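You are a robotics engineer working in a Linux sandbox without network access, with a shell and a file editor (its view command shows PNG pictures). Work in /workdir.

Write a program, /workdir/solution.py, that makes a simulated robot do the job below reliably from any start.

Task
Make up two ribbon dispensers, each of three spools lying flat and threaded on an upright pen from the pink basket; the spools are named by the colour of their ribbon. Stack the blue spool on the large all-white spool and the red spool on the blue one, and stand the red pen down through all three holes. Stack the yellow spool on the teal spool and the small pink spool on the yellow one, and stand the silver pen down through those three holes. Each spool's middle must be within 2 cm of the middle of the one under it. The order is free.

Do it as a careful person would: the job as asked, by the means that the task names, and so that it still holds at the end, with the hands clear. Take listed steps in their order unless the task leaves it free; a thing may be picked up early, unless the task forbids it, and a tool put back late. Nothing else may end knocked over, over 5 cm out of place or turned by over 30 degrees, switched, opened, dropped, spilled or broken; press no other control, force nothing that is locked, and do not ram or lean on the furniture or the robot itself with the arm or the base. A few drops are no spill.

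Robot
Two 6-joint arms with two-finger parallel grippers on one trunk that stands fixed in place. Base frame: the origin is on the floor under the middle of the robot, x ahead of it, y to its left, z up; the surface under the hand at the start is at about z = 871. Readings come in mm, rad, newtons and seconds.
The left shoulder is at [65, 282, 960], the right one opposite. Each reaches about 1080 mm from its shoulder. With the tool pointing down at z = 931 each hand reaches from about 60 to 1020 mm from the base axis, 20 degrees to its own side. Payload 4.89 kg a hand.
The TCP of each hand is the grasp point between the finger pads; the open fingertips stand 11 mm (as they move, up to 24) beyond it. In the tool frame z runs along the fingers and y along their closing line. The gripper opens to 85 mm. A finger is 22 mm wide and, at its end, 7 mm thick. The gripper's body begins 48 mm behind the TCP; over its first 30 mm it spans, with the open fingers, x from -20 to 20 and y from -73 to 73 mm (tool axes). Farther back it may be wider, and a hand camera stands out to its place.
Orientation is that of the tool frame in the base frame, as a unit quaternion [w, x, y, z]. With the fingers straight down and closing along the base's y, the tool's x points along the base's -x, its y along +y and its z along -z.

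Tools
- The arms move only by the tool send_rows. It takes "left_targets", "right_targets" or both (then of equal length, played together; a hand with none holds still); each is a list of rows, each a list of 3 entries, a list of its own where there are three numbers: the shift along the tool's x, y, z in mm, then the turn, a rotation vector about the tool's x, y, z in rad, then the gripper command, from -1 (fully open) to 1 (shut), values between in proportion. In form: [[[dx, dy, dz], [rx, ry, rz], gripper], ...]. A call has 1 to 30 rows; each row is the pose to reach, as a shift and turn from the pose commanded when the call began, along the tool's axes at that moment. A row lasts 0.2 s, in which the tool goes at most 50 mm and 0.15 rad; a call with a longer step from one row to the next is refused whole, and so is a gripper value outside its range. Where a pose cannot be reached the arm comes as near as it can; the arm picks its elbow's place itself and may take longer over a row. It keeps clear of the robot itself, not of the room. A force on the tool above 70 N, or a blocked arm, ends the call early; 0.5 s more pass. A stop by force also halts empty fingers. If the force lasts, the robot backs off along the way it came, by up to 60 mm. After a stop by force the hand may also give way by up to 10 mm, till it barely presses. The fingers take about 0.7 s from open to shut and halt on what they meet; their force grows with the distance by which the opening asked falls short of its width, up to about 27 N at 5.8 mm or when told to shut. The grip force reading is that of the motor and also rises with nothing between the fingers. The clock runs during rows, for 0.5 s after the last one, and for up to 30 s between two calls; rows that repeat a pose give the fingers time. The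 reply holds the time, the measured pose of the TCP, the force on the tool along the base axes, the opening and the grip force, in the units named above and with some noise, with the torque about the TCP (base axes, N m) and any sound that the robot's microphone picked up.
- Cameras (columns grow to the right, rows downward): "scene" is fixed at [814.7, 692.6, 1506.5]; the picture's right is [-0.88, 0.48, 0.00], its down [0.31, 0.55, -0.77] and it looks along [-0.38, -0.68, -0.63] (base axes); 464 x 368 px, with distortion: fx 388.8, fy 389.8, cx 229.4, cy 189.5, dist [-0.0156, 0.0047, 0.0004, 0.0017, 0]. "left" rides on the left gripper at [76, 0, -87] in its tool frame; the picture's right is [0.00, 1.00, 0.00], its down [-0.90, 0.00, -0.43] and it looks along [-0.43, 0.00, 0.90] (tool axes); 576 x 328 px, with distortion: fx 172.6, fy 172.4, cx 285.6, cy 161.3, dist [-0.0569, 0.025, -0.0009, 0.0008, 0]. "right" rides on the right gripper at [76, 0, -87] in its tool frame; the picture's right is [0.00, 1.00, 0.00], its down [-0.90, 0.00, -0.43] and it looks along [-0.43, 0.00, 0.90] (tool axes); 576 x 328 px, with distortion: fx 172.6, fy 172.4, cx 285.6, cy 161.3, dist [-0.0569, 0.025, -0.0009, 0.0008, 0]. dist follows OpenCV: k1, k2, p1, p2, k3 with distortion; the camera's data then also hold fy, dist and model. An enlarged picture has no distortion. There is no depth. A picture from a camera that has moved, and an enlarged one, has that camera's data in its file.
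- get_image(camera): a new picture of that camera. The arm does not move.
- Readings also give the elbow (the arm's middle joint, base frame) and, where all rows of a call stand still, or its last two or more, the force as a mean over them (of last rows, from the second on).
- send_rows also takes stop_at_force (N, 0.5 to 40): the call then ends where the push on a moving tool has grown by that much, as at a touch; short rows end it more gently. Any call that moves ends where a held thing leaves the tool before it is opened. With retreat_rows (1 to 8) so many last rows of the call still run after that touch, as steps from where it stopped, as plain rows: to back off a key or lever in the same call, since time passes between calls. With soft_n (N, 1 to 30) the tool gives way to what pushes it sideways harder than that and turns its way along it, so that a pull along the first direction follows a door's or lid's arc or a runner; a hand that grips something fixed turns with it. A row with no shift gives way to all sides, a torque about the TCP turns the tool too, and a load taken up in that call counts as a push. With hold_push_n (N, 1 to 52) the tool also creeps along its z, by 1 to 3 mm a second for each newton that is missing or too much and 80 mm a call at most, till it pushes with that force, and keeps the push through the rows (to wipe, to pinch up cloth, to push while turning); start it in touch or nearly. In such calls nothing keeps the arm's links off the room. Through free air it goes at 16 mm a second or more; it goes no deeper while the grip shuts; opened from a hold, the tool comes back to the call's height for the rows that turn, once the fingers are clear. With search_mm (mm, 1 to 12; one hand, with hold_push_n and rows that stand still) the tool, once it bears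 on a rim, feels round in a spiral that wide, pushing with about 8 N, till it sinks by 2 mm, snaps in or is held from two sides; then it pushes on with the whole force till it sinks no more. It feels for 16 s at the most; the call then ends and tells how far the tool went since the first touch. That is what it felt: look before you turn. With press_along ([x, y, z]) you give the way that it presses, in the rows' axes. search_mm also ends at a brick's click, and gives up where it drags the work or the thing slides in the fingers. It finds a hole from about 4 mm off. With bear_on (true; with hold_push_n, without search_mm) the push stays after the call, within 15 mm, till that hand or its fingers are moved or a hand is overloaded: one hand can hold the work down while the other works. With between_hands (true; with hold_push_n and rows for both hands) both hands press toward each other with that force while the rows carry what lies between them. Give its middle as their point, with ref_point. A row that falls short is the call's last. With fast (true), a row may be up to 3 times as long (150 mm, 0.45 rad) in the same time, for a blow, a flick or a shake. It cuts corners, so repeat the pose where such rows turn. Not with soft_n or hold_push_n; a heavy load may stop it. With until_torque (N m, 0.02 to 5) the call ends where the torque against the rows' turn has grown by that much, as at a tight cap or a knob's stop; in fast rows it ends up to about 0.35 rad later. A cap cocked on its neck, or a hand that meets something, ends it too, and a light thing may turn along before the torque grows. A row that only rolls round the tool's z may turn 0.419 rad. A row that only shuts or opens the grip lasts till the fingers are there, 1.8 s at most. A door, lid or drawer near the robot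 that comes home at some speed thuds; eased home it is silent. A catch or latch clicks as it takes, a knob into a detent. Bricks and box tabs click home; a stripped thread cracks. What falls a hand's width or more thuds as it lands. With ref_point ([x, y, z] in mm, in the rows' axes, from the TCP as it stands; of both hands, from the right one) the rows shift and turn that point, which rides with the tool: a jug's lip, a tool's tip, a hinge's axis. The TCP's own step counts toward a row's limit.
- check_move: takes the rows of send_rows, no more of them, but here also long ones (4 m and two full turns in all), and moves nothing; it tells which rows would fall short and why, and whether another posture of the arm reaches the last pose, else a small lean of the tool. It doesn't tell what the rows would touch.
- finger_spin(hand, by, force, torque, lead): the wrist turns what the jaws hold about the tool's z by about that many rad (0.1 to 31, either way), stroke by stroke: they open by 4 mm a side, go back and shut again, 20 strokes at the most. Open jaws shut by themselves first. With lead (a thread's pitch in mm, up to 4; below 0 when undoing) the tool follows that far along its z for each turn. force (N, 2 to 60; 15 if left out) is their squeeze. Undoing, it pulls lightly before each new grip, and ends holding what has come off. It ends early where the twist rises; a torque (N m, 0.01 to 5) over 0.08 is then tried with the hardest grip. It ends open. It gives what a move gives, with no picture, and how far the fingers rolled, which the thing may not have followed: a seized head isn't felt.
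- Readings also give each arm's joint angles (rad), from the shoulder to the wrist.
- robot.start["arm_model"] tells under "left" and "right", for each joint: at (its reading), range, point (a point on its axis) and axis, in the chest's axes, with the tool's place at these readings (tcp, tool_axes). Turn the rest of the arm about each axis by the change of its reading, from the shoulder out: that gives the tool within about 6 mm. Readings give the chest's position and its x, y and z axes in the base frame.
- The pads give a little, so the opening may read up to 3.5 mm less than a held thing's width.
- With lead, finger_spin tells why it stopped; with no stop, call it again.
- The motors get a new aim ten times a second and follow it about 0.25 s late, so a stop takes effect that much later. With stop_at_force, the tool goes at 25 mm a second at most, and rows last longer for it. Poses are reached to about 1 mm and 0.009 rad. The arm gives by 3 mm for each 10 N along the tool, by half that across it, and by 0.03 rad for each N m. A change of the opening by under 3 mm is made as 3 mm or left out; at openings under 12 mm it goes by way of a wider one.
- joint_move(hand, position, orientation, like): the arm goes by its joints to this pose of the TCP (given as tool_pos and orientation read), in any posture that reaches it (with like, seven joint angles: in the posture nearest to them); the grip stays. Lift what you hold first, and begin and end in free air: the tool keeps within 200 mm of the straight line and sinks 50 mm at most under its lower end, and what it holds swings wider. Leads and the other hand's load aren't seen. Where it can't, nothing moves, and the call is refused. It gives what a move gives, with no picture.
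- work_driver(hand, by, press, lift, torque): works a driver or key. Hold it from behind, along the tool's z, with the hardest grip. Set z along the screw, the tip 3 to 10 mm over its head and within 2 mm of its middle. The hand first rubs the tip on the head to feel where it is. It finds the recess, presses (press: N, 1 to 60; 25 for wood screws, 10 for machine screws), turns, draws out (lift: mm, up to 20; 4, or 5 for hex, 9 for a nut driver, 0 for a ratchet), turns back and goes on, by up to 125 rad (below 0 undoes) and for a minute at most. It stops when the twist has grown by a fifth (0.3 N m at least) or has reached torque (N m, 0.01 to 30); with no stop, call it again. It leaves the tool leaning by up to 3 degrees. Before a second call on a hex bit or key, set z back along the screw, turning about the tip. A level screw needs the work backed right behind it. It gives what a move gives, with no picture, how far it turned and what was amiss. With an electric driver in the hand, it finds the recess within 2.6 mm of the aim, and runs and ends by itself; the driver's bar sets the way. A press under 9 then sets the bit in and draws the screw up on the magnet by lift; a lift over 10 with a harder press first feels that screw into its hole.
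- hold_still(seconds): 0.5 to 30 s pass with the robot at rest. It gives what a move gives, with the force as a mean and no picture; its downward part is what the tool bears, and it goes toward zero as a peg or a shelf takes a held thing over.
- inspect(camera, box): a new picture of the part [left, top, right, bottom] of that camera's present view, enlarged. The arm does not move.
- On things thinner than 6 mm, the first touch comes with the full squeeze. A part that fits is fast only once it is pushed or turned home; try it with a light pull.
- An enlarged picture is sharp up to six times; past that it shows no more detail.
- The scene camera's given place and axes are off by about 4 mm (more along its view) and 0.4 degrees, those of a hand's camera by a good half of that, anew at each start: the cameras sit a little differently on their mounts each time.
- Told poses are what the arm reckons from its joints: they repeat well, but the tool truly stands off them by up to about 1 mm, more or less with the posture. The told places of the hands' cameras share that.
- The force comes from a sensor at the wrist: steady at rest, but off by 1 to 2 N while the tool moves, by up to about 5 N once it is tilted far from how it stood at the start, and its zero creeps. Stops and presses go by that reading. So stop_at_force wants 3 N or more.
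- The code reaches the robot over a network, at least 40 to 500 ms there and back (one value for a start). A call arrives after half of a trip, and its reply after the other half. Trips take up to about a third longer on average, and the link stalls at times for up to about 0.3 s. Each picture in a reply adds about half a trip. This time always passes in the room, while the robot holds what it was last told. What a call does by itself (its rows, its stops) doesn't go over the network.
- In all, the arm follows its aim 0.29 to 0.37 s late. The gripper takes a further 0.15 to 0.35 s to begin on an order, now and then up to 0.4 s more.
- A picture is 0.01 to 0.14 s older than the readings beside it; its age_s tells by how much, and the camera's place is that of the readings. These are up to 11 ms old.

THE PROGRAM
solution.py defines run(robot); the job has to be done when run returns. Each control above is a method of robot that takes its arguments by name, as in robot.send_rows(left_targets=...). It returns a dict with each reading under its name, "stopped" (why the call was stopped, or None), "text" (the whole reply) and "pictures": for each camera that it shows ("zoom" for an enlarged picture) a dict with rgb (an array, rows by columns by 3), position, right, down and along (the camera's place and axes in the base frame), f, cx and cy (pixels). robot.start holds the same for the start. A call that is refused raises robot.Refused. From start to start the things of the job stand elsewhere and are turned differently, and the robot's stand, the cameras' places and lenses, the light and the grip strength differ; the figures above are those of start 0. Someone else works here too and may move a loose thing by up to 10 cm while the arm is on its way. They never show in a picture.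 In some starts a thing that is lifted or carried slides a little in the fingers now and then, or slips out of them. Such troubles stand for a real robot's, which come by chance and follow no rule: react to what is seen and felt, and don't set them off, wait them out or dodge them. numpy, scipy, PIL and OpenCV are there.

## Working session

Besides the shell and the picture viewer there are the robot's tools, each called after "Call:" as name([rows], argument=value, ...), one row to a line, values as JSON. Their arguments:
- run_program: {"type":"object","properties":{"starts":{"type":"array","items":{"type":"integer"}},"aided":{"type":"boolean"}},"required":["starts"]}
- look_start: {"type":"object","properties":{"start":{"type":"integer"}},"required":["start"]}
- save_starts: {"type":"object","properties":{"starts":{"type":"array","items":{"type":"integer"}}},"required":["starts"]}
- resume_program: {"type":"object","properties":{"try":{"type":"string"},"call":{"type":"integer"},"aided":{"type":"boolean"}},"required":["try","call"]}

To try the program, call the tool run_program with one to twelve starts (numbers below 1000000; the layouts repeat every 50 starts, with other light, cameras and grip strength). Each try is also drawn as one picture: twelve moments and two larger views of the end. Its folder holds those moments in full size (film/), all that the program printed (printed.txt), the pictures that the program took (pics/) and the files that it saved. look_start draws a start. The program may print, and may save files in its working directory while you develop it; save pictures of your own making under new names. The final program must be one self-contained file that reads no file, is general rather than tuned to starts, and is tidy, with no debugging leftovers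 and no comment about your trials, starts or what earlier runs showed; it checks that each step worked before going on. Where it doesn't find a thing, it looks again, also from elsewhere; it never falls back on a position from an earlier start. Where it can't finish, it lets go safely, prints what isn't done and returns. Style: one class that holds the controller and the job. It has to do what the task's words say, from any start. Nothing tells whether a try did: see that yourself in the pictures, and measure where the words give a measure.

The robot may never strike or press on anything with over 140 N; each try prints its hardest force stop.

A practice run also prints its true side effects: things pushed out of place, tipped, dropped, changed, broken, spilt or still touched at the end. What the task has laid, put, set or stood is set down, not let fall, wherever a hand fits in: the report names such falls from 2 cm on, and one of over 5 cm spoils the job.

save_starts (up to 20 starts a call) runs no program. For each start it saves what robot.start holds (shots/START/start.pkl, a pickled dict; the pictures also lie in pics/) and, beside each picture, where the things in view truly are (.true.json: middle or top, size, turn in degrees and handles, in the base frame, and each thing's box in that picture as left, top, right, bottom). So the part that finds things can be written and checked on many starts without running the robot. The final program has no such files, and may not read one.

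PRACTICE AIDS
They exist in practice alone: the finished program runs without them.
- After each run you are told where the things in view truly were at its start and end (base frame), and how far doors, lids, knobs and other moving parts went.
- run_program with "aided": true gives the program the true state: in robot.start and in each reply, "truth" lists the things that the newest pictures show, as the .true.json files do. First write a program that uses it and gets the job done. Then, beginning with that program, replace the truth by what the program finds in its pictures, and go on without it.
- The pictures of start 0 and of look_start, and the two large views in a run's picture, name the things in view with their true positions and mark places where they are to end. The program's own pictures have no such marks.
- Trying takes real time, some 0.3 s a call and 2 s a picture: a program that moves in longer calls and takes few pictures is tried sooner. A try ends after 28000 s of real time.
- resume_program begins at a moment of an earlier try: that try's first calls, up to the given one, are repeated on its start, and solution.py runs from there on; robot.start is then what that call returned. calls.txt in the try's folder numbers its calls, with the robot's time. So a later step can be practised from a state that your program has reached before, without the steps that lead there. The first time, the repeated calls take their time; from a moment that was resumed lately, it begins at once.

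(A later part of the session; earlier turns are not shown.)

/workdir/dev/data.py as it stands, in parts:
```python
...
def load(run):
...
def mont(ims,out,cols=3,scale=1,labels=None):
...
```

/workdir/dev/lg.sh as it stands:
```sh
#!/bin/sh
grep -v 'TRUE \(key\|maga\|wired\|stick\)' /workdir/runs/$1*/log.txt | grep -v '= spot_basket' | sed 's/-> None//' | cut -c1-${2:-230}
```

```bash
cd /workdir; for s in 13 18 17 19 21; do echo == $s; dev/lg.sh 011_start$s 200 | sed -n '/draw_from_basket silver/,$p' | grep -E 'find_in_basket ->|sideways|TRUE .*pen|lean_over|stopped|best_bar|draw_from' | grep -v 'force on the tool changed by as much as was asked; the commanded pose now l.*XX' | cut -c1-190; done
```

```text
== 13
> draw_from_basket silver pen
   = best_bar silver pen -> ((0.758009506077847), ([ 723.47, -334.07,  928.07]), ([ 750.09, -373.25, 1020.3 ])) 
   = find_in_basket -> (([ 708.37, -311.84,  875.74]), ([ 0.26, -0.38,  0.89])) ('ERR', ([-0.81,  2.04, -0.65]), 'tilt 27.2', 28, 'az -56')
>> lean_over silver pen [ 708.4 -311.8  875.7] [ 0.3 -0.4  0.9]
   = sideways_error right silver pen [ 734.04 -349.63  964.69] [ 750.73 -374.19 1022.51] -> [ 0.93 -0.29 -0.22] 
      TRUE silver pen [731.0, -346.0, 952.0] -> [706.0, -304.0, 956.0] tilt 20 yaw -112.0
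   = best_bar silver pen -> ((0.48455362767827315), ([ 708.79, -313.62,  927.28]), ([ 700.  , -278.54, 1025.64])) 
   = find_in_basket -> (([ 713.44, -332.16,  875.31]), ([-0.08,  0.33,  0.94])) ('ERR', ([ 0.31,  0.3 , -0.91]), 'tilt 20.2', 20, 'az 104')
   = sideways_error left silver pen [ 707.15 -307.05  945.7 ] [ 700.43 -280.27 1020.79] -> [-1.35 -1.08  0.26] 
   = draw_from_basket -> (([ 93.69,  -0.  , 123.71]), ([-0.64,  0.  , -0.77])) 
      TRUE silver pen [706.0, -304.0, 956.0] -> [819.0, 159.0, 1069.0] tilt 1 yaw -80.0
   = best_bar silver pen -> ((0.7794248864597244), ([ 819.09,  157.45, 1001.64]), ([ 819.56,  157.14, 1104.69])) 
#117 257.7 l [812.1, 161.3, 1025.5] F [0.4, -0.9, 1.2] w 7.6 rows 13 4 stopped in row 13 (left hand): the force on the tool changed by as much as was asked; the commanded pose now l 
      TRUE silver pen [819.0, 159.0, 1069.0] -> [819.0, 160.0, 956.0] tilt 0 yaw -81.0
   = best_bar silver pen -> ((0.6101723629689292), ([819.02, 158.3 , 965.64]), ([ 818.83,  158.43, 1033.03])) 
> draw_from_basket red pen
   = best_bar red pen -> ((0.7615791780526865), ([ 725.77, -283.01,  927.01]), ([ 754.81, -278.84, 1005.68])) 
   = find_in_basket -> (([ 706.7 , -285.75,  875.33]), ([0.35, 0.05, 0.94])) ('ERR', ([ 0.63, -0.03, -1.4 ]), 'tilt 20.5', 20, 'az 8')
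>> lean_over red pen [ 706.7 -285.8  875.3] [0.3 0.  0.9]
   = sideways_error right red pen [ 734.36 -281.78  950.29] [ 756.84 -278.55 1011.19] -> [-0.01 -0.25  0.02] 
#136 301.7 r [745.2, -277.1, 1024.5] F [-1.4, 0.4, 0.2] w 22.0 rows 2 5 stopped in row 2 (right hand): the force on the tool changed by as much as was asked; the commanded pose now l 
   = best_bar red pen -> ((0.7636408161120555), ([ 726.12, -282.96,  927.99]), ([ 755.91, -278.68, 1009.  ])) 
   = find_in_basket -> (([ 706.75, -285.74,  875.32]), ([0.34, 0.05, 0.94])) ('ERR', ([ 0.61, -0.03, -1.37]), 'tilt 20.4', 20, 'az 8')
>> lean_over red pen [ 706.7 -285.7  875.3] [0.3 0.  0.9]
   = sideways_error right red pen [ 734.33 -281.78  950.31] [ 756.74 -278.56 1011.24] -> [-0.02 -0.25  0.02] 
#147 326.5 r [745.2, -277.3, 1024.0] F [-1.4, 0.1, 0.0] w 21.6 rows 2 5 stopped in row 2 (right hand): the force on the tool changed by as much as was asked; the commanded pose now l 
   = best_bar red pen -> ((0.7588758519761504), ([ 725.09, -282.58,  925.85]), ([ 755.47, -280.72, 1004.1 ])) 
   = find_in_basket -> (([ 705.5 , -283.77,  875.38]), ([0.36, 0.02, 0.93])) ('ERR', ([ 0.64, -0.12, -1.72]), 'tilt 21.3', 20, 'az 3')
>> lean_over red pen [ 705.5 -283.8  875.4] [0.4 0.  0.9]
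   = sideways_error right red pen [ 734.44 -282.01  949.94] [ 757.96 -280.57 1010.52] -> [ 0.02  0.75 -0.03] 
#158 350.9 r [746.7, -279.0, 1024.3] F [-1.4, 0.0, 0.2] w 21.6 rows 2 5 stopped in row 2 (right hand): the force on the tool changed by as much as was asked; the commanded pose now l 
   = best_bar red pen -> ((0.7689105297486788), ([ 725.61, -283.38,  925.75]), ([ 754.55, -279.17, 1003.35])) 
   = find_in_basket -> (([ 706.81, -286.12,  875.34]), ([0.35, 0.05, 0.94])) ('ERR', ([ 0.98, -0.31, -1.48]), 'tilt 20.6', 21, 'az 8')
>> lean_over red pen [ 706.8 -286.1  875.3] [0.3 0.1 0.9]
   = sideways_error right red pen [ 734.72 -282.05  950.2 ] [ 757.41 -278.75 1011.02] -> [-0.01 -0.25  0.02] 
#169 375.1 r [745.8, -277.3, 1024.1] F [-1.0, 0.8, 0.3] w 22.4 rows 2 5 stopped in row 2 (right hand): the force on the tool changed by as much as was asked; the commanded pose now l 
   = best_bar red pen -> ((0.7684786385307729), ([ 725.67, -282.9 ,  927.03]), ([ 754.87, -278.67, 1005.63])) 
   = find_in_basket -> (([ 706.46, -285.68,  875.34]), ([0.35, 0.05, 0.94])) ('ERR', ([ 0.55,  0.1 , -1.45]), 'tilt 20.6', 21, 'az 8')
>> lean_over red pen [ 706.5 -285.7  875.3] [0.3 0.1 0.9]
   = sideways_error right red pen [ 734.29 -281.65  950.23] [ 756.9  -278.38 1011.09] -> [-0.01 -0.25  0.02] 
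end calls 187 pics 56 sim 414 standing ['silver pen'] {'transfer': 4, 'locate': 0, 'lean_over': 6, 'sight_pen': 1, 'pick_up_pen': 0}
== 18
> draw_from_basket silver pen
   = best_bar silver pen -> ((0.7443587223725306), ([ 672.46, -285.1 ,  926.78]), ([ 699.99, -323.63, 1017.88])) 
   = find_in_basket -> (([ 657.04, -263.52,  875.75]), ([ 0.27, -0.38,  0.89])) ('ERR', ([-1.17,  0.58, -0.83]), 'tilt 27.5', 28, 'az -54')
>> lean_over silver pen [ 657.  -263.5  875.8] [ 0.3 -0.4  0.9]
   = sideways_error right silver pen [ 683.86 -301.05  964.48] [ 701.28 -325.44 1022.16] -> [ 0.46 -0.15 -0.12] 
      TRUE silver pen [681.0, -296.0, 952.0] -> [656.0, -254.0, 956.0] tilt 20 yaw -110.0
   = best_bar silver pen -> ((0.5221867524655583), ([ 658.08, -264.2 ,  926.81]), ([ 650.74, -228.72, 1024.54])) 
   = find_in_basket -> (([ 661.94, -282.88,  875.32]), ([-0.07,  0.34,  0.94])) ('ERR', ([-0.04,  0.04, -0.98]), 'tilt 20.3', 20, 'az 102')
   = sideways_error left silver pen [ 656.66 -257.36  945.65] [ 651.04 -230.13 1020.66] -> [ 0.  0. -0.] 
   = draw_from_basket -> (([ 94.21,  -0.  , 123.27]), ([-0.65,  0.  , -0.76])) 
      TRUE silver pen [656.0, -254.0, 956.0] -> [797.0, 201.0, 1070.0] tilt 0 yaw -78.0
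   = best_bar silver pen -> ((0.7701093267398135), ([ 796.06,  201.77, 1002.22]), ([ 795.34,  201.86, 1105.78])) 
#117 243.4 l [789.8, 203.3, 1025.2] F [-0.6, -2.7, -1.0] w 7.6 rows 13 4 stopped in row 13 (left hand): the force on the tool changed by as much as was asked; the commanded pose now l 
      TRUE silver pen [796.0, 201.0, 1070.0] -> [796.0, 200.0, 956.0] tilt 0 yaw -79.0
   = best_bar silver pen -> ((0.5532645316662473), ([796.22, 200.09, 966.  ]), ([ 796.07,  200.29, 1033.  ])) 
> draw_from_basket red pen
   = best_bar red pen -> ((0.7925440322529662), ([ 674.04, -233.79,  925.98]), ([ 703.91, -229.91, 1003.24])) 
   = find_in_basket -> (([ 654.47, -236.33,  875.38]), ([0.36, 0.05, 0.93])) ('ERR', ([-0.51,  0.18, -1.74]), 'tilt 21.3', 21, 'az 7')
>> lean_over red pen [ 654.5 -236.3  875.4] [0.4 0.  0.9]
   = sideways_error right red pen [ 683.29 -232.59  949.92] [ 706.71 -229.55 1010.48] -> [ 0.03  0.5  -0.03] 
#136 283.9 r [695.8, -227.7, 1027.0] F [0.1, -0.1, 0.0] w 21.6 rows 2 5 stopped in row 2 (right hand): the force on the tool changed by as much as was asked; the commanded pose now l 
   = best_bar red pen -> ((0.7915053255836112), ([ 673.94, -233.11,  926.43]), ([ 704.47, -229.52, 1004.49])) 
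   = find_in_basket -> (([ 653.98, -235.46,  875.39]), ([0.36, 0.04, 0.93])) ('ERR', ([-0.73,  0.75, -1.82]), 'tilt 21.5', 21, 'az 7')
>> lean_over red pen [ 654.  -235.5  875.4] [0.4 0.  0.9]
   = sideways_error right red pen [ 683.09 -232.04  949.83] [ 706.75 -229.25 1010.31] -> [ 0.  0. -0.] 
#147 306.9 r [696.4, -227.3, 1025.9] F [-0.3, -0.2, 0.3] w 22.3 rows 2 5 stopped in row 2 (right hand): the force on the tool changed by as much as was asked; the commanded pose now l 
   = best_bar red pen -> ((0.7954288846173442), ([ 673.77, -233.17,  926.5 ]), ([ 704.84, -229.9 , 1004.3 ])) 
   = find_in_basket -> (([ 653.37, -235.32,  875.42]), ([0.37, 0.04, 0.93])) ('ERR', ([-0.84, -0.39, -1.99]), 'tilt 21.9', 21, 'az 6')
>> lean_over red pen [ 653.4 -235.3  875.4] [0.4 0.  0.9]
   = sideways_error right red pen [ 683.02 -232.2   949.65] [ 707.1  -229.66 1009.97] -> [ 0.01  0.25 -0.01] 
#158 330.7 r [695.6, -227.3, 1023.6] F [-0.5, -0.4, 0.1] w 22.1 rows 2 5 stopped in row 2 (right hand): the force on the tool changed by as much as was asked; the commanded pose now l 
   = best_bar red pen -> ((0.8032611086501558), ([ 674.09, -233.05,  926.37]), ([ 704.83, -229.32, 1004.36])) 
   = find_in_basket -> (([ 654.  , -235.48,  875.4 ]), ([0.37, 0.04, 0.93])) ('ERR', ([-0.52, -0.15, -1.89]), 'tilt 21.7', 21, 'az 7')
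>> lean_over red pen [ 654.  -235.5  875.4] [0.4 0.  0.9]
   = sideways_error right red pen [ 683.31 -231.93  949.75] [ 707.12 -229.05 1010.17] -> [ 0.  0. -0.] 
#169 354.4 r [695.9, -228.2, 1023.8] F [-0.7, 0.0, 1.0] w 21.6 rows 2 5 stopped in row 2 (right hand): the force on the tool changed by as much as was asked; the commanded pose now l 
   = best_bar red pen -> ((0.7880202316459182), ([ 674.19, -233.82,  925.92]), ([ 704.02, -229.61, 1003.14])) 
   = find_in_basket -> (([ 654.66, -236.58,  875.38]), ([0.36, 0.05, 0.93])) ('ERR', ([-0.34, -0.77, -1.75]), 'tilt 21.3', 21, 'az 8')
>> lean_over red pen [ 654.7 -236.6  875.4] [0.4 0.1 0.9]
   = sideways_error right red pen [ 683.46 -232.52  949.91] [ 706.86 -229.21 1010.46] -> [ 0.  0. -0.] 
#180 377.6 r [696.2, -227.6, 1024.4] F [-0.8, -0.2, 0.4] w 22.1 rows 2 5 stopped in row 2 (right hand): the force on the tool changed by as much as was asked; the commanded pose now l 
end calls 183 pics 56 sim 384 standing ['silver pen'] {'transfer': 4, 'locate': 0, 'lean_over': 6, 'sight_pen': 1, 'pick_up_pen': 0}
== 17
> draw_from_basket silver pen
   = best_bar silver pen -> ((0.7611118019057723), ([ 771.25, -282.05,  925.21]), ([ 797.44, -320.32, 1015.2 ])) 
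   = find_in_basket -> (([ 756.86, -261.02,  875.74]), ([ 0.26, -0.38,  0.89])) ('ERR', ([-2.15,  2.85, -0.7 ]), 'tilt 27.3', 28, 'az -56')
>> lean_over silver pen [ 756.9 -261.   875.7] [ 0.3 -0.4  0.9]
   = sideways_error right silver pen [ 782.73 -298.82  964.63] [ 799.54 -323.39 1022.41] -> [ 1.16 -0.36 -0.27] 
      TRUE silver pen [781.0, -296.0, 952.0] -> [755.0, -254.0, 956.0] tilt 20 yaw -100.0
   = best_bar silver pen -> ((0.4948835647439975), ([ 757.02, -262.56,  929.4 ]), ([ 746.89, -227.31, 1028.5 ])) 
   = find_in_basket -> (([ 762.54, -281.79,  875.32]), ([-0.1 ,  0.33,  0.94])) ('ERR', ([-0.6 ,  0.56, -0.96]), 'tilt 20.3', 20, 'az 106')
   = sideways_error left silver pen [ 755.36 -256.77  945.66] [ 747.69 -230.09 1020.69] -> [ 0.19  0.15 -0.04] 
   = draw_from_basket -> (([ 92.89,  -0.  , 124.37]), ([-0.64,  0.  , -0.77])) 
      TRUE silver pen [755.0, -254.0, 956.0] -> [870.0, 209.0, 1068.0] tilt 0 yaw -73.0
   = best_bar silver pen -> ((0.7838918060136114), ([870.55, 209.5 , 999.92]), ([ 870.98,  208.97, 1104.07])) 
#117 253.7 l [861.8, 213.0, 1025.8] F [-0.6, -0.3, 0.9] w 8.2 rows 13 4 stopped in row 13 (left hand): the force on the tool changed by as much as was asked; the commanded pose now l 
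      TRUE silver pen [870.0, 209.0, 1068.0] -> [869.0, 209.0, 956.0] tilt 0 yaw -75.0
   = best_bar silver pen -> ((0.6210072970064876), ([870.03, 209.38, 966.  ]), ([ 869.36,  209.32, 1033.  ])) 
> draw_from_basket red pen
      TRUE pink pen basket [745.0, -241.0, 900.0] -> [745.0, -239.0, 900.0] tilt 0 yaw -92.0
   = best_bar red pen -> ((0.7862587909186036), ([ 774.06, -230.82,  927.43]), ([ 805.04, -229.57, 1005.8 ])) 
   = find_in_basket -> (([ 753.48, -231.65,  875.4 ]), ([0.37, 0.01, 0.93])) ('ERR', ([-0.94,  1.46, -1.86]), 'tilt 21.6', 20, 'az 2')
>> lean_over red pen [ 753.5 -231.6  875.4] [0.4 0.  0.9]
   = sideways_error right red pen [ 782.89 -230.46  949.79] [ 806.79 -229.5  1010.23] -> [ 0.  0. -0.] 
#136 297.4 r [796.0, -228.7, 1023.5] F [-0.6, 0.2, 0.4] w 21.8 rows 2 5 stopped in row 2 (right hand): the force on the tool changed by as much as was asked; the commanded pose now l 
   = best_bar red pen -> ((0.7798308790600216), ([ 774.05, -230.92,  927.3 ]), ([ 804.78, -229.79, 1004.77])) 
   = find_in_basket -> (([ 753.46, -231.67,  875.4 ]), ([0.37, 0.01, 0.93])) ('ERR', ([-0.89,  1.34, -1.89]), 'tilt 21.6', 20, 'az 2')
>> lean_over red pen [ 753.5 -231.7  875.4] [0.4 0.  0.9]
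   = sideways_error right red pen [ 782.96 -230.59  949.76] [ 806.92 -229.72 1010.17] -> [ 0.    0.25 -0.01] 
      TRUE red pen [782.0, -232.0, 947.0] -> [746.0, -221.0, 942.0] tilt 31 yaw -109.0
   = best_bar red pen -> ((0.7558685341284368), ([ 751.48, -226.69,  928.29]), ([ 725.86, -194.74,  995.88])) 
   = find_in_basket -> (([ 771.31, -251.42,  875.97]), ([-0.32,  0.4 ,  0.86])) ('ERR', ([ 1.  , -0.1 , -1.89]), 'tilt 31.2', 31, 'az 129')
   = sideways_error left red pen [ 747.   -221.1   940.11] [ 727.54 -196.84  991.43] -> [-0.19 -0.16  0.  ] 
   = draw_from_basket -> (([ 57.2,  -0. , 124. ]), ([-0.45,  0.  , -0.89])) 
      TRUE red pen [746.0, -221.0, 942.0] -> [732.0, 240.0, 1055.0] tilt 1 yaw -81.0
   = best_bar red pen -> ((0.8626231924439234), ([732.04, 239.69, 996.63]), ([ 732.9 ,  239.82, 1079.63])) 
#172 382.9 l [727.1, 242.9, 1006.1] F [-0.4, -0.3, 0.5] w 7.4 rows 12 4 stopped in row 12 (left hand): the force on the tool changed by as much as was asked; the commanded pose now l 
      TRUE red pen [732.0, 240.0, 1055.0] -> [733.0, 241.0, 946.0] tilt 0 yaw -81.0
   = best_bar red pen -> ((0.6759376469604126), ([733.44, 241.14, 958.66]), ([ 733.91,  241.11, 1015.41])) 
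   = best_bar silver pen -> ((0.6393314203380364), ([870.13, 209.3 , 966.  ]), ([ 869.42,  209.28, 1033.  ])) 
end calls 186 pics 54 sim 414 standing ['silver pen', 'red pen'] {'transfer': 4, 'locate': 0, 'lean_over': 3, 'sight_pen': 2, 'pick_up_pen': 0}
== 19
> draw_from_basket silver pen
   = best_bar silver pen -> ((0.7410721219312312), ([ 675.2 , -336.03,  929.5 ]), ([ 702.17, -375.1 , 1020.55])) 
   = find_in_basket -> (([ 659.28, -312.97,  875.76]), ([ 0.26, -0.38,  0.89])) ('ERR', ([ 0.61,  0.69, -0.87]), 'tilt 27.5', 28, 'az -55')
>> lean_over silver pen [ 659.3 -313.   875.8] [ 0.3 -0.4  0.9]
   = sideways_error right silver pen [ 685.55 -351.02  964.43] [ 702.62 -375.75 1022.06] -> [-0.46  0.14  0.11] 
      TRUE silver pen [681.0, -346.0, 952.0] -> [655.0, -304.0, 956.0] tilt 20 yaw -96.0
   = best_bar silver pen -> ((0.5472439924901149), ([ 657.75, -314.  ,  927.07]), ([ 650.48, -279.29, 1024.76])) 
   = find_in_basket -> (([ 661.61, -332.4 ,  875.3 ]), ([-0.07,  0.33,  0.94])) ('ERR', ([ 0.66, -0.01, -0.81]), 'tilt 20.0', 20, 'az 102')
   = sideways_error left silver pen [ 656.36 -307.35  945.79] [ 650.76 -280.63 1020.99] -> [-0.77 -0.62  0.16] 
   = draw_from_basket -> (([ 94.8 ,  -0.  , 122.77]), ([-0.65,  0.  , -0.76])) 
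      TRUE silver pen [655.0, -304.0, 956.0] -> [795.0, 133.0, 1071.0] tilt 1 yaw -65.0
   = best_bar silver pen -> ((0.7784468155487655), ([ 795.89,  133.62, 1002.47]), ([ 794.64,  133.15, 1105.47])) 
#117 243.8 l [789.0, 135.1, 1024.6] F [1.4, -1.1, -0.2] w 8.4 rows 13 4 stopped in row 13 (left hand): the force on the tool changed by as much as was asked; the commanded pose now l 
      TRUE silver pen [795.0, 133.0, 1071.0] -> [795.0, 132.0, 956.0] tilt 0 yaw -66.0
   = best_bar silver pen -> ((0.5793694413634911), ([795.4 , 132.76, 965.93]), ([ 794.71,  132.75, 1033.03])) 
> draw_from_basket red pen
   = best_bar red pen -> ((0.7650189679306602), ([ 675.6 , -283.09,  927.67]), ([ 705.15, -279.67, 1004.58])) 
   = find_in_basket -> (([ 655.5 , -285.41,  875.37]), ([0.36, 0.04, 0.93])) ('ERR', ([ 0.38, -0.3 , -1.68]), 'tilt 21.1', 20, 'az 7')
>> lean_over red pen [ 655.5 -285.4  875.4] [0.4 0.  0.9]
   = sideways_error right red pen [ 684.17 -282.1   949.98] [ 707.47 -279.4  1010.6 ] -> [ 0.  0. -0.] 
#136 285.1 r [696.9, -278.1, 1026.3] F [-0.9, -0.6, 0.9] w 22.3 rows 2 5 stopped in row 2 (right hand): the force on the tool changed by as much as was asked; the commanded pose now l 
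   = best_bar red pen -> ((0.7760917118822266), ([ 676.27, -283.26,  928.07]), ([ 706.08, -279.96, 1004.85])) 
   = find_in_basket -> (([ 655.82, -285.52,  875.38]), ([0.36, 0.04, 0.93])) ('ERR', ([ 0.94, -0.52, -1.76]), 'tilt 21.3', 21, 'az 6')
>> lean_over red pen [ 655.8 -285.5  875.4] [0.4 0.  0.9]
   = sideways_error right red pen [ 684.74 -282.32  949.9 ] [ 708.25 -279.72 1010.45] -> [ 0.  0. -0.] 
#147 308.2 r [697.0, -278.5, 1023.5] F [-0.1, -0.3, 1.2] w 21.5 rows 2 5 stopped in row 2 (right hand): the force on the tool changed by as much as was asked; the commanded pose now l 
   = best_bar red pen -> ((0.7692937799265809), ([ 675.7 , -282.92,  928.35]), ([ 706.08, -279.65, 1004.85])) 
   = find_in_basket -> (([ 654.68, -285.18,  875.41]), ([0.37, 0.04, 0.93])) ('ERR', ([ 0.34, -0.2 , -1.94]), 'tilt 21.8', 21, 'az 6')
>> lean_over red pen [ 654.7 -285.2  875.4] [0.4 0.  0.9]
   = sideways_error right red pen [ 684.18 -282.    949.7 ] [ 708.15 -279.43 1010.07] -> [-0.01 -0.25  0.01] 
      TRUE red pen [682.0, -282.0, 947.0] -> [646.0, -273.0, 942.0] tilt 31 yaw -105.0
   = best_bar red pen -> ((0.7358415717637437), ([ 651.26, -280.44,  928.3 ]), ([ 625.99, -247.88,  996.86])) 
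   = find_in_basket -> (([ 670.56, -305.3 ,  875.96]), ([-0.32,  0.41,  0.86])) ('ERR', ([ 0.86, -1.77, -1.77]), 'tilt 31.0', 31, 'az 128')
   = sideways_error left red pen [ 646.86 -274.77  940.23] [ 627.91 -250.35  991.66] -> [ 0.19  0.16 -0.01] 
   = draw_from_basket -> (([ 57.22,  -0.  , 123.99]), ([-0.45,  0.  , -0.89])) 
      TRUE red pen [646.0, -273.0, 942.0] -> [645.0, 193.0, 1055.0] tilt 0 yaw -82.0
   = best_bar red pen -> ((0.8659367717855272), ([644.63, 193.47, 996.46]), ([ 644.87,  193.35, 1079.46])) 
#183 391.8 l [639.1, 194.3, 1005.6] F [0.6, -0.8, 0.7] w 7.5 rows 12 4 stopped in row 12 (left hand): the force on the tool changed by as much as was asked; the commanded pose now l 
      TRUE red pen [644.0, 193.0, 1056.0] -> [644.0, 193.0, 946.0] tilt 0 yaw -81.0
   = best_bar red pen -> ((0.6658339976168087), ([644.31, 192.7 , 960.76]), ([ 644.39,  192.77, 1014.33])) 
   = best_bar silver pen -> ((0.5981846242392971), ([795.17, 132.34, 965.94]), ([ 794.71,  132.3 , 1033.03])) 
end calls 197 pics 58 sim 421 standing ['silver pen', 'red pen'] {'transfer': 4, 'locate': 0, 'lean_over': 4, 'sight_pen': 2, 'pick_up_pen': 0}
== 21
> draw_from_basket silver pen
   = best_bar silver pen -> ((0.7699148619314116), ([ 773.11, -335.08,  928.23]), ([ 800.43, -373.67, 1018.35])) 
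   = find_in_basket -> (([ 757.2 , -312.62,  875.77]), ([ 0.27, -0.38,  0.89])) ('ERR', ([-0.98,  1.15, -0.97]), 'tilt 27.7', 28, 'az -55')
>> lean_over silver pen [ 757.2 -312.6  875.8] [ 0.3 -0.4  0.9]
   = sideways_error right silver pen [ 784.05 -350.53  964.32] [ 801.5  -375.18 1021.88] -> [ 0. -0. -0.] 
      TRUE silver pen [781.0, -346.0, 952.0] -> [756.0, -304.0, 956.0] tilt 20 yaw -96.0
   = best_bar silver pen -> ((0.5388424840767558), ([ 757.87, -314.85,  928.5 ]), ([ 751.27, -278.82, 1027.93])) 
   = find_in_basket -> (([ 761.4 , -334.13,  875.31]), ([-0.06,  0.34,  0.94])) ('ERR', ([ 0.11, -1.22, -0.93]), 'tilt 20.2', 20, 'az 100')
   = sideways_error left silver pen [ 756.73 -308.62  945.69] [ 751.75 -281.42 1020.76] -> [ 0.19  0.15 -0.04] 
   = draw_from_basket -> (([ 94.84,  -0.  , 122.74]), ([-0.65,  0.  , -0.76])) 
      TRUE silver pen [756.0, -304.0, 956.0] -> [869.0, 159.0, 1071.0] tilt 0 yaw -65.0
   = best_bar silver pen -> ((0.7827724001915537), ([ 870.73,  158.19, 1001.77]), ([ 869.65,  158.53, 1104.81])) 
#117 241.2 l [863.3, 160.6, 1023.7] F [0.3, 1.4, 1.6] w 8.4 rows 13 4 stopped in row 13 (left hand): the force on the tool changed by as much as was asked; the commanded pose now l 
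      TRUE silver pen [869.0, 159.0, 1071.0] -> [869.0, 159.0, 956.0] tilt 0 yaw -66.0
   = best_bar silver pen -> ((0.6148609362163352), ([869.22, 158.04, 965.32]), ([ 868.97,  158.14, 1034.7 ])) 
> draw_from_basket red pen
   = best_bar red pen -> ((0.7398905468486601), ([ 774.41, -283.71,  928.46]), ([ 805.51, -280.78, 1005.97])) 
   = find_in_basket -> (([ 753.13, -285.71,  875.42]), ([0.37, 0.04, 0.93])) ('ERR', ([-0.96, -1.09, -2.02]), 'tilt 22.0', 20, 'az 5')
>> lean_over red pen [ 753.1 -285.7  875.4] [0.4 0.  0.9]
   = sideways_error right red pen [ 782.9  -282.91  949.62] [ 807.09 -280.63 1009.91] -> [-0.01 -0.25  0.01] 
#136 281.8 r [796.6, -279.6, 1024.9] F [-0.2, -0.2, -0.7] w 22.4 rows 2 5 stopped in row 2 (right hand): the force on the tool changed by as much as was asked; the commanded pose now l 
   = best_bar red pen -> ((0.734512486062778), ([ 775.42, -284.35,  926.92]), ([ 803.95, -278.92, 1005.61])) 
   = find_in_basket -> (([ 756.71, -287.91,  875.32]), ([0.34, 0.06, 0.94])) ('ERR', ([ 0.22, -1.06, -0.32]), 'tilt 20.3', 21, 'az 11')
>> lean_over red pen [ 756.7 -287.9  875.3] [0.3 0.1 0.9]
   = sideways_error right red pen [ 783.92 -282.73  950.37] [ 806.02 -278.53 1011.35] -> [-0.08 -0.99  0.1 ] 
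      TRUE red pen [782.0, -282.0, 946.0] -> [746.0, -273.0, 941.0] tilt 31 yaw -101.0
   = best_bar red pen -> ((0.6620293519836296), ([ 751.13, -281.32,  928.39]), ([ 725.63, -249.12,  995.92])) 
   = find_in_basket -> (([ 770.92, -306.32,  875.97]), ([-0.32,  0.41,  0.85])) ('ERR', ([ 0.73, -2.76, -0.95]), 'tilt 31.3', 31, 'az 128')
   = sideways_error left red pen [ 746.73 -275.76  940.05] [ 727.37 -251.32  991.31] -> [ 0.58  0.48 -0.01] 
   = draw_from_basket -> (([ 57.2,  -0. , 124. ]), ([-0.45,  0.  , -0.89])) 
      TRUE red pen [746.0, -273.0, 941.0] -> [730.0, 190.0, 1056.0] tilt 0 yaw -69.0
   = best_bar red pen -> ((0.856980652818897), ([729.85, 189.45, 995.42]), ([ 729.87,  189.42, 1080.58])) 
#172 362.4 l [727.5, 190.6, 1005.3] F [0.9, 1.1, 2.0] w 8.4 rows 12 4 stopped in row 12 (left hand): the force on the tool changed by as much as was asked; the commanded pose now l 
      TRUE red pen [730.0, 190.0, 1056.0] -> [731.0, 190.0, 946.0] tilt 0 yaw -69.0
   = best_bar red pen -> ((0.6482343333294495), ([731.35, 188.89, 960.95]), ([ 731.49,  188.95, 1013.92])) 
   = best_bar silver pen -> ((0.63840544597363), ([868.96, 157.91, 965.27]), ([ 868.56,  158.23, 1034.64])) 
end calls 186 pics 54 sim 392 standing ['silver pen', 'red pen'] {'transfer': 4, 'locate': 0, 'lean_over': 3, 'sight_pen': 2, 'pick_up_pen': 0}
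```

```bash
cd /workdir && cat > dev/pv.py <<'E'
import sys,pickle,glob; sys.path.insert(0,'/workdir/dev')
from data import mont
import numpy as np, cv2
def pics(run): return pickle.load(open(glob.glob(f'/workdir/runs/{run}*/pics.pkl')[0],'rb'))
if __name__=='__main__':
    ims=[];lab=[]
    for a in sys.argv[2:]:
        run,ids=a.split(':'); P=pics(run)
        for i in ids.split(','):
            m=P[int(i)]['pic']['rgb']; s=420/max(m.shape[:2]); ims.append(cv2.resize(m,None,fx=s,fy=s,interpolation=cv2.INTER_AREA)); lab.append(run[-7:]+':'+i)
    mont(ims,'/workdir/tmp/v.png',int(sys.argv[1]),1,lab)
E
python dev/pv.py 4 011_start13:28,29,30,39 011_start17:28,29,30,31; dev/lg.sh 011_start23 200 | sed -n '/stack pink/,/stack red/p' | grep -v fit_face;  dev/lg.sh 011_start22 200 | sed -n '/^> stack/,/draw_from/p' | grep -v fit_face | grep -v '^#' | grep -E 'TRUE|>'| head -70
```

```text
> stack pink yellow
>> transfer pink yellow
>>> pick_spool pink [769.2 159.6 960. ]
   = plan_transfer pink [769.22 159.62 960.  ] -> [0, -10, -10] 
#49 94.1 l [646.3, 200.0, 1002.1] F [0.0, -0.1, -0.5] w 85.3 rows 3   
#50 96.0 l [520.6, 175.7, 1002.5] F [0.4, 0.0, -0.1] w 64.5 rows 6   
#51 96.0 pic 15 left 
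   = note_spool pink [521.14 174.44 895.78] [0. 0. 1.]  ('pink', ([521.44, 174.38, 895.  ]), 'ERR', ([-0.56, -0.62,  0.  ]))
   = note_spool blue [645.6  198.27 942.19] [-0. -0.  1.]  ('blue', ([647.2 , 198.34, 941.  ]), 'ERR', ([ 0.2 , -1.66,  0.  ]))
   = note_spool red [523.19 301.15 885.79] [0. 0. 1.]  ('red', ([523.49, 301.58, 885.  ]), 'ERR', ([ 0.49, -0.42,  0.  ]))
#52 99.8 l [520.0, 175.5, 945.6] F [0.0, -0.3, 0.4] w 64.5 rows 2 8  
#53 99.8 pic 16 left [218, 106, 350, 238]
   = note_spool pink [520.89 174.61 895.92] [-0.  0.  1.]  ('pink', ([521.39, 174.51, 895.  ]), 'ERR', ([-0.61, -0.49,  0.  ]))
#54 101.6 l [521.5, 174.8, 922.7] F [-0.1, 0.0, 0.2] w 64.5 rows 1 8  
#55 103.1 l [521.5, 174.5, 901.4] F [0.0, 0.2, 0.3] w 64.5 rows 4 5  
#56 105.2 l [521.5, 174.4, 901.5] F [-0.1, -0.1, 3.1] w 46.0 rows 1   
   = pick_spool -> -10 
>>> put_spool pink yellow [769.2 159.6 960. ] -10
#57 107.4 l [610.1, 142.7, 983.3] F [-0.4, 0.0, -0.2] w 24.8 rows 16  stopped in row 8 (left hand): the held thing left the tool; the commanded pose is now the measured one 
   = put_spool -> False 
#58 109.2 l [610.3, 142.5, 983.1] F [-0.2, 0.2, -0.2] w 64.5 rows 1   
#59 111.3 l [609.7, 143.0, 1033.3] F [-0.1, -0.1, -0.5] w 64.5 rows 7   
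#60 111.3 pic 17 left [205, 88, 365, 248]
      TRUE pink [522.0, 175.0, 883.0] -> [556.0, 162.0, 883.0] tilt 0 yaw -10.0
>>> locate pink [610.  142.7 977.2]
#61 112.7 l [609.6, 143.3, 1045.8] F [0.0, 0.1, -0.7] w 64.5 rows 3   
#62 114.2 l [633.8, 142.5, 1047.3] F [0.0, -0.3, -0.2] w 64.5 rows 4   
#63 114.2 pic 18 left 
#64 114.2 pic 19 left [246, 37, 353, 143]
   = note_spool pink [556.21 161.97 895.72] [ 0.01 -0.01  1.  ]  ('pink', ([556.18, 162.03, 895.  ]), 'ERR', ([0.18, 0.03, 0.  ]))
>>> locate yellow [769.2 159.6 936. ]
#65 116.8 l [792.1, 159.3, 1043.3] F [0.0, -0.2, -0.3] w 64.5 rows 6   
#66 116.8 pic 20 left 
#67 116.8 pic 21 left [226, 79, 344, 197]
   = note_spool yellow [769.4  159.56 936.6 ] [ 0.01 -0.    1.  ]  ('yellow', ([769.53, 159.57, 936.  ]), 'ERR', ([-0.47, -0.43,  0.  ]))
>> transfer pink yellow
>>> pick_spool pink [769.5 159.6 960. ]
   = plan_transfer pink [769.53 159.57 960.  ] -> [0, -10, -10] 
#68 121.0 l [556.6, 162.5, 1029.5] F [0.1, -0.1, -0.1] w 64.5 rows 8   
#69 121.0 pic 22 left 
   = note_spool pink [555.82 161.7  895.33] [ 0. -0.  1.]  ('pink', ([555.93, 161.68, 895.  ]), 'ERR', ([-0.07, -0.32,  0.  ]))
   = note_spool red [523.48 301.56 885.53] [-0.  0.  1.]  ('red', ([523.58, 301.84, 885.  ]), 'ERR', ([ 0.58, -0.16,  0.  ]))
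#70 125.6 l [556.5, 162.5, 946.6] F [0.1, 0.1, 0.1] w 64.5 rows 3 8  
#71 125.6 pic 23 left [218, 104, 350, 236]
   = note_spool pink [555.33 161.7  895.9 ] [ 0. -0.  1.]  ('pink', ([555.81, 161.61, 895.  ]), 'ERR', ([-0.19, -0.39,  0.  ]))
#72 127.5 l [556.1, 161.5, 922.0] F [0.2, 0.2, -0.3] w 64.5 rows 1 8  
#73 129.0 l [556.1, 161.6, 900.5] F [-0.1, 0.1, 0.1] w 64.5 rows 4 5  
#74 130.9 l [556.3, 161.7, 900.4] F [-0.2, -0.1, -0.1] w 45.6 rows 1   
   = pick_spool -> -10 
>>> put_spool pink yellow [769.5 159.6 960. ] -10
#75 134.6 l [757.4, 91.8, 982.9] F [-0.3, 0.0, -0.1] w 45.6 rows 15   
#76 134.6 pic 24 left [173, 35, 494, 328]
      TRUE pink [556.0, 162.0, 883.0] -> [758.0, 92.0, 965.0] tilt 0 yaw -10.0
   = note_spool yellow [769.62 159.3  936.47] [-0. -0.  1.]  ('yellow', ([769.93, 159.49, 936.  ]), 'ERR', ([-0.07, -0.51,  0.  ]))
#77 136.9 l [771.6, 160.0, 981.3] F [-0.3, 0.0, -0.4] w 45.6 rows 6   
#78 138.0 l [771.4, 159.9, 970.1] F [0.1, -0.2, 0.0] w 45.6 rows 2 5  
#79 139.2 l [771.9, 160.0, 965.7] F [-0.3, -0.1, 1.4] w 45.6 rows 1 4 stopped in row 1 (left hand): the force on the tool changed by as much as was asked; the commanded pose now li 
   = put_spool -> True 
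#80 140.5 l [771.9, 160.0, 965.7] F [-0.3, 0.0, 0.3] w 64.0 rows 1   
#81 142.6 l [771.0, 159.9, 1015.5] F [0.0, 0.0, -0.3] w 64.0 rows 7   
#82 142.6 pic 25 left [203, 87, 366, 249]
      TRUE pink [758.0, 92.0, 965.0] -> [773.0, 160.0, 948.0] tilt 0 yaw -10.0
   = note_spool pink [771.23 159.34 961.05] [ 0. -0.  1.]  ('pink', ([771.79, 159.24, 960.  ]), 'ERR', ([-1.21, -0.76,  0.  ]))
> stack red blue
> stack yellow teal
>> transfer yellow teal
>>> pick_spool yellow [820.7 159.3 936. ]
   = plan_transfer yellow [820.7  159.25 936.  ] -> [0, -40, -40] 
   = pick_spool -> -40 
>>> put_spool yellow teal [820.7 159.3 936. ] -40
      TRUE yellow [682.0, 307.0, 881.0] -> [869.0, 217.0, 938.0] tilt 0 yaw 100.0
   = put_spool -> True 
      TRUE yellow [869.0, 217.0, 938.0] -> [821.0, 159.0, 926.0] tilt 0 yaw 100.0
> stack blue white
>> transfer blue white
>>> pick_spool blue [680.2 189.2 941. ]
   = plan_transfer blue [680.23 189.18 941.  ] -> [0, -30, -30] 
      TRUE blue [797.0, 267.0, 881.0] -> [712.0, 282.0, 881.0] tilt 0 yaw -126.0
>>>> locate blue [797.1 266.2 891. ]
>> transfer blue white
>>> pick_spool blue [679.8 189.  941. ]
   = plan_transfer blue [679.76 189.   941.  ] -> [0, 30, 30] 
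   = pick_spool -> 30 
>>> put_spool blue white [679.8 189.  941. ] 30
      TRUE blue [712.0, 282.0, 881.0] -> [703.0, 274.0, 942.0] tilt 0 yaw -126.0
   = put_spool -> True 
      TRUE blue [703.0, 274.0, 942.0] -> [681.0, 189.0, 931.0] tilt 0 yaw -126.0
> stack pink yellow
>> transfer pink yellow
>>> pick_spool pink [821.9 157.9 960. ]
   = plan_transfer pink [821.93 157.9  960.  ] -> [0, -10, -10] 
   = pick_spool -> -10 
>>> put_spool pink yellow [821.9 157.9 960. ] -10
      TRUE pink [559.0, 83.0, 883.0] -> [810.0, 90.0, 959.0] tilt 0 yaw 173.0
   = put_spool -> True 
      TRUE pink [810.0, 90.0, 959.0] -> [822.0, 159.0, 948.0] tilt 0 yaw 173.0
> stack red blue
>> transfer red blue
>>> pick_spool red [680.8 188.7 955. ]
   = plan_transfer red [680.83 188.69 955.  ] -> [0, -10, -10] 
   = pick_spool -> -10 
>>> put_spool red blue [680.8 188.7 955. ] -10
      TRUE red [574.0, 240.0, 878.0] -> [696.0, 275.0, 959.0] tilt 0 yaw -28.0
   = put_spool -> True 
      TRUE red [696.0, 275.0, 959.0] -> [682.0, 188.0, 948.0] tilt 0 yaw -28.0
> draw_from_basket silver pen
```

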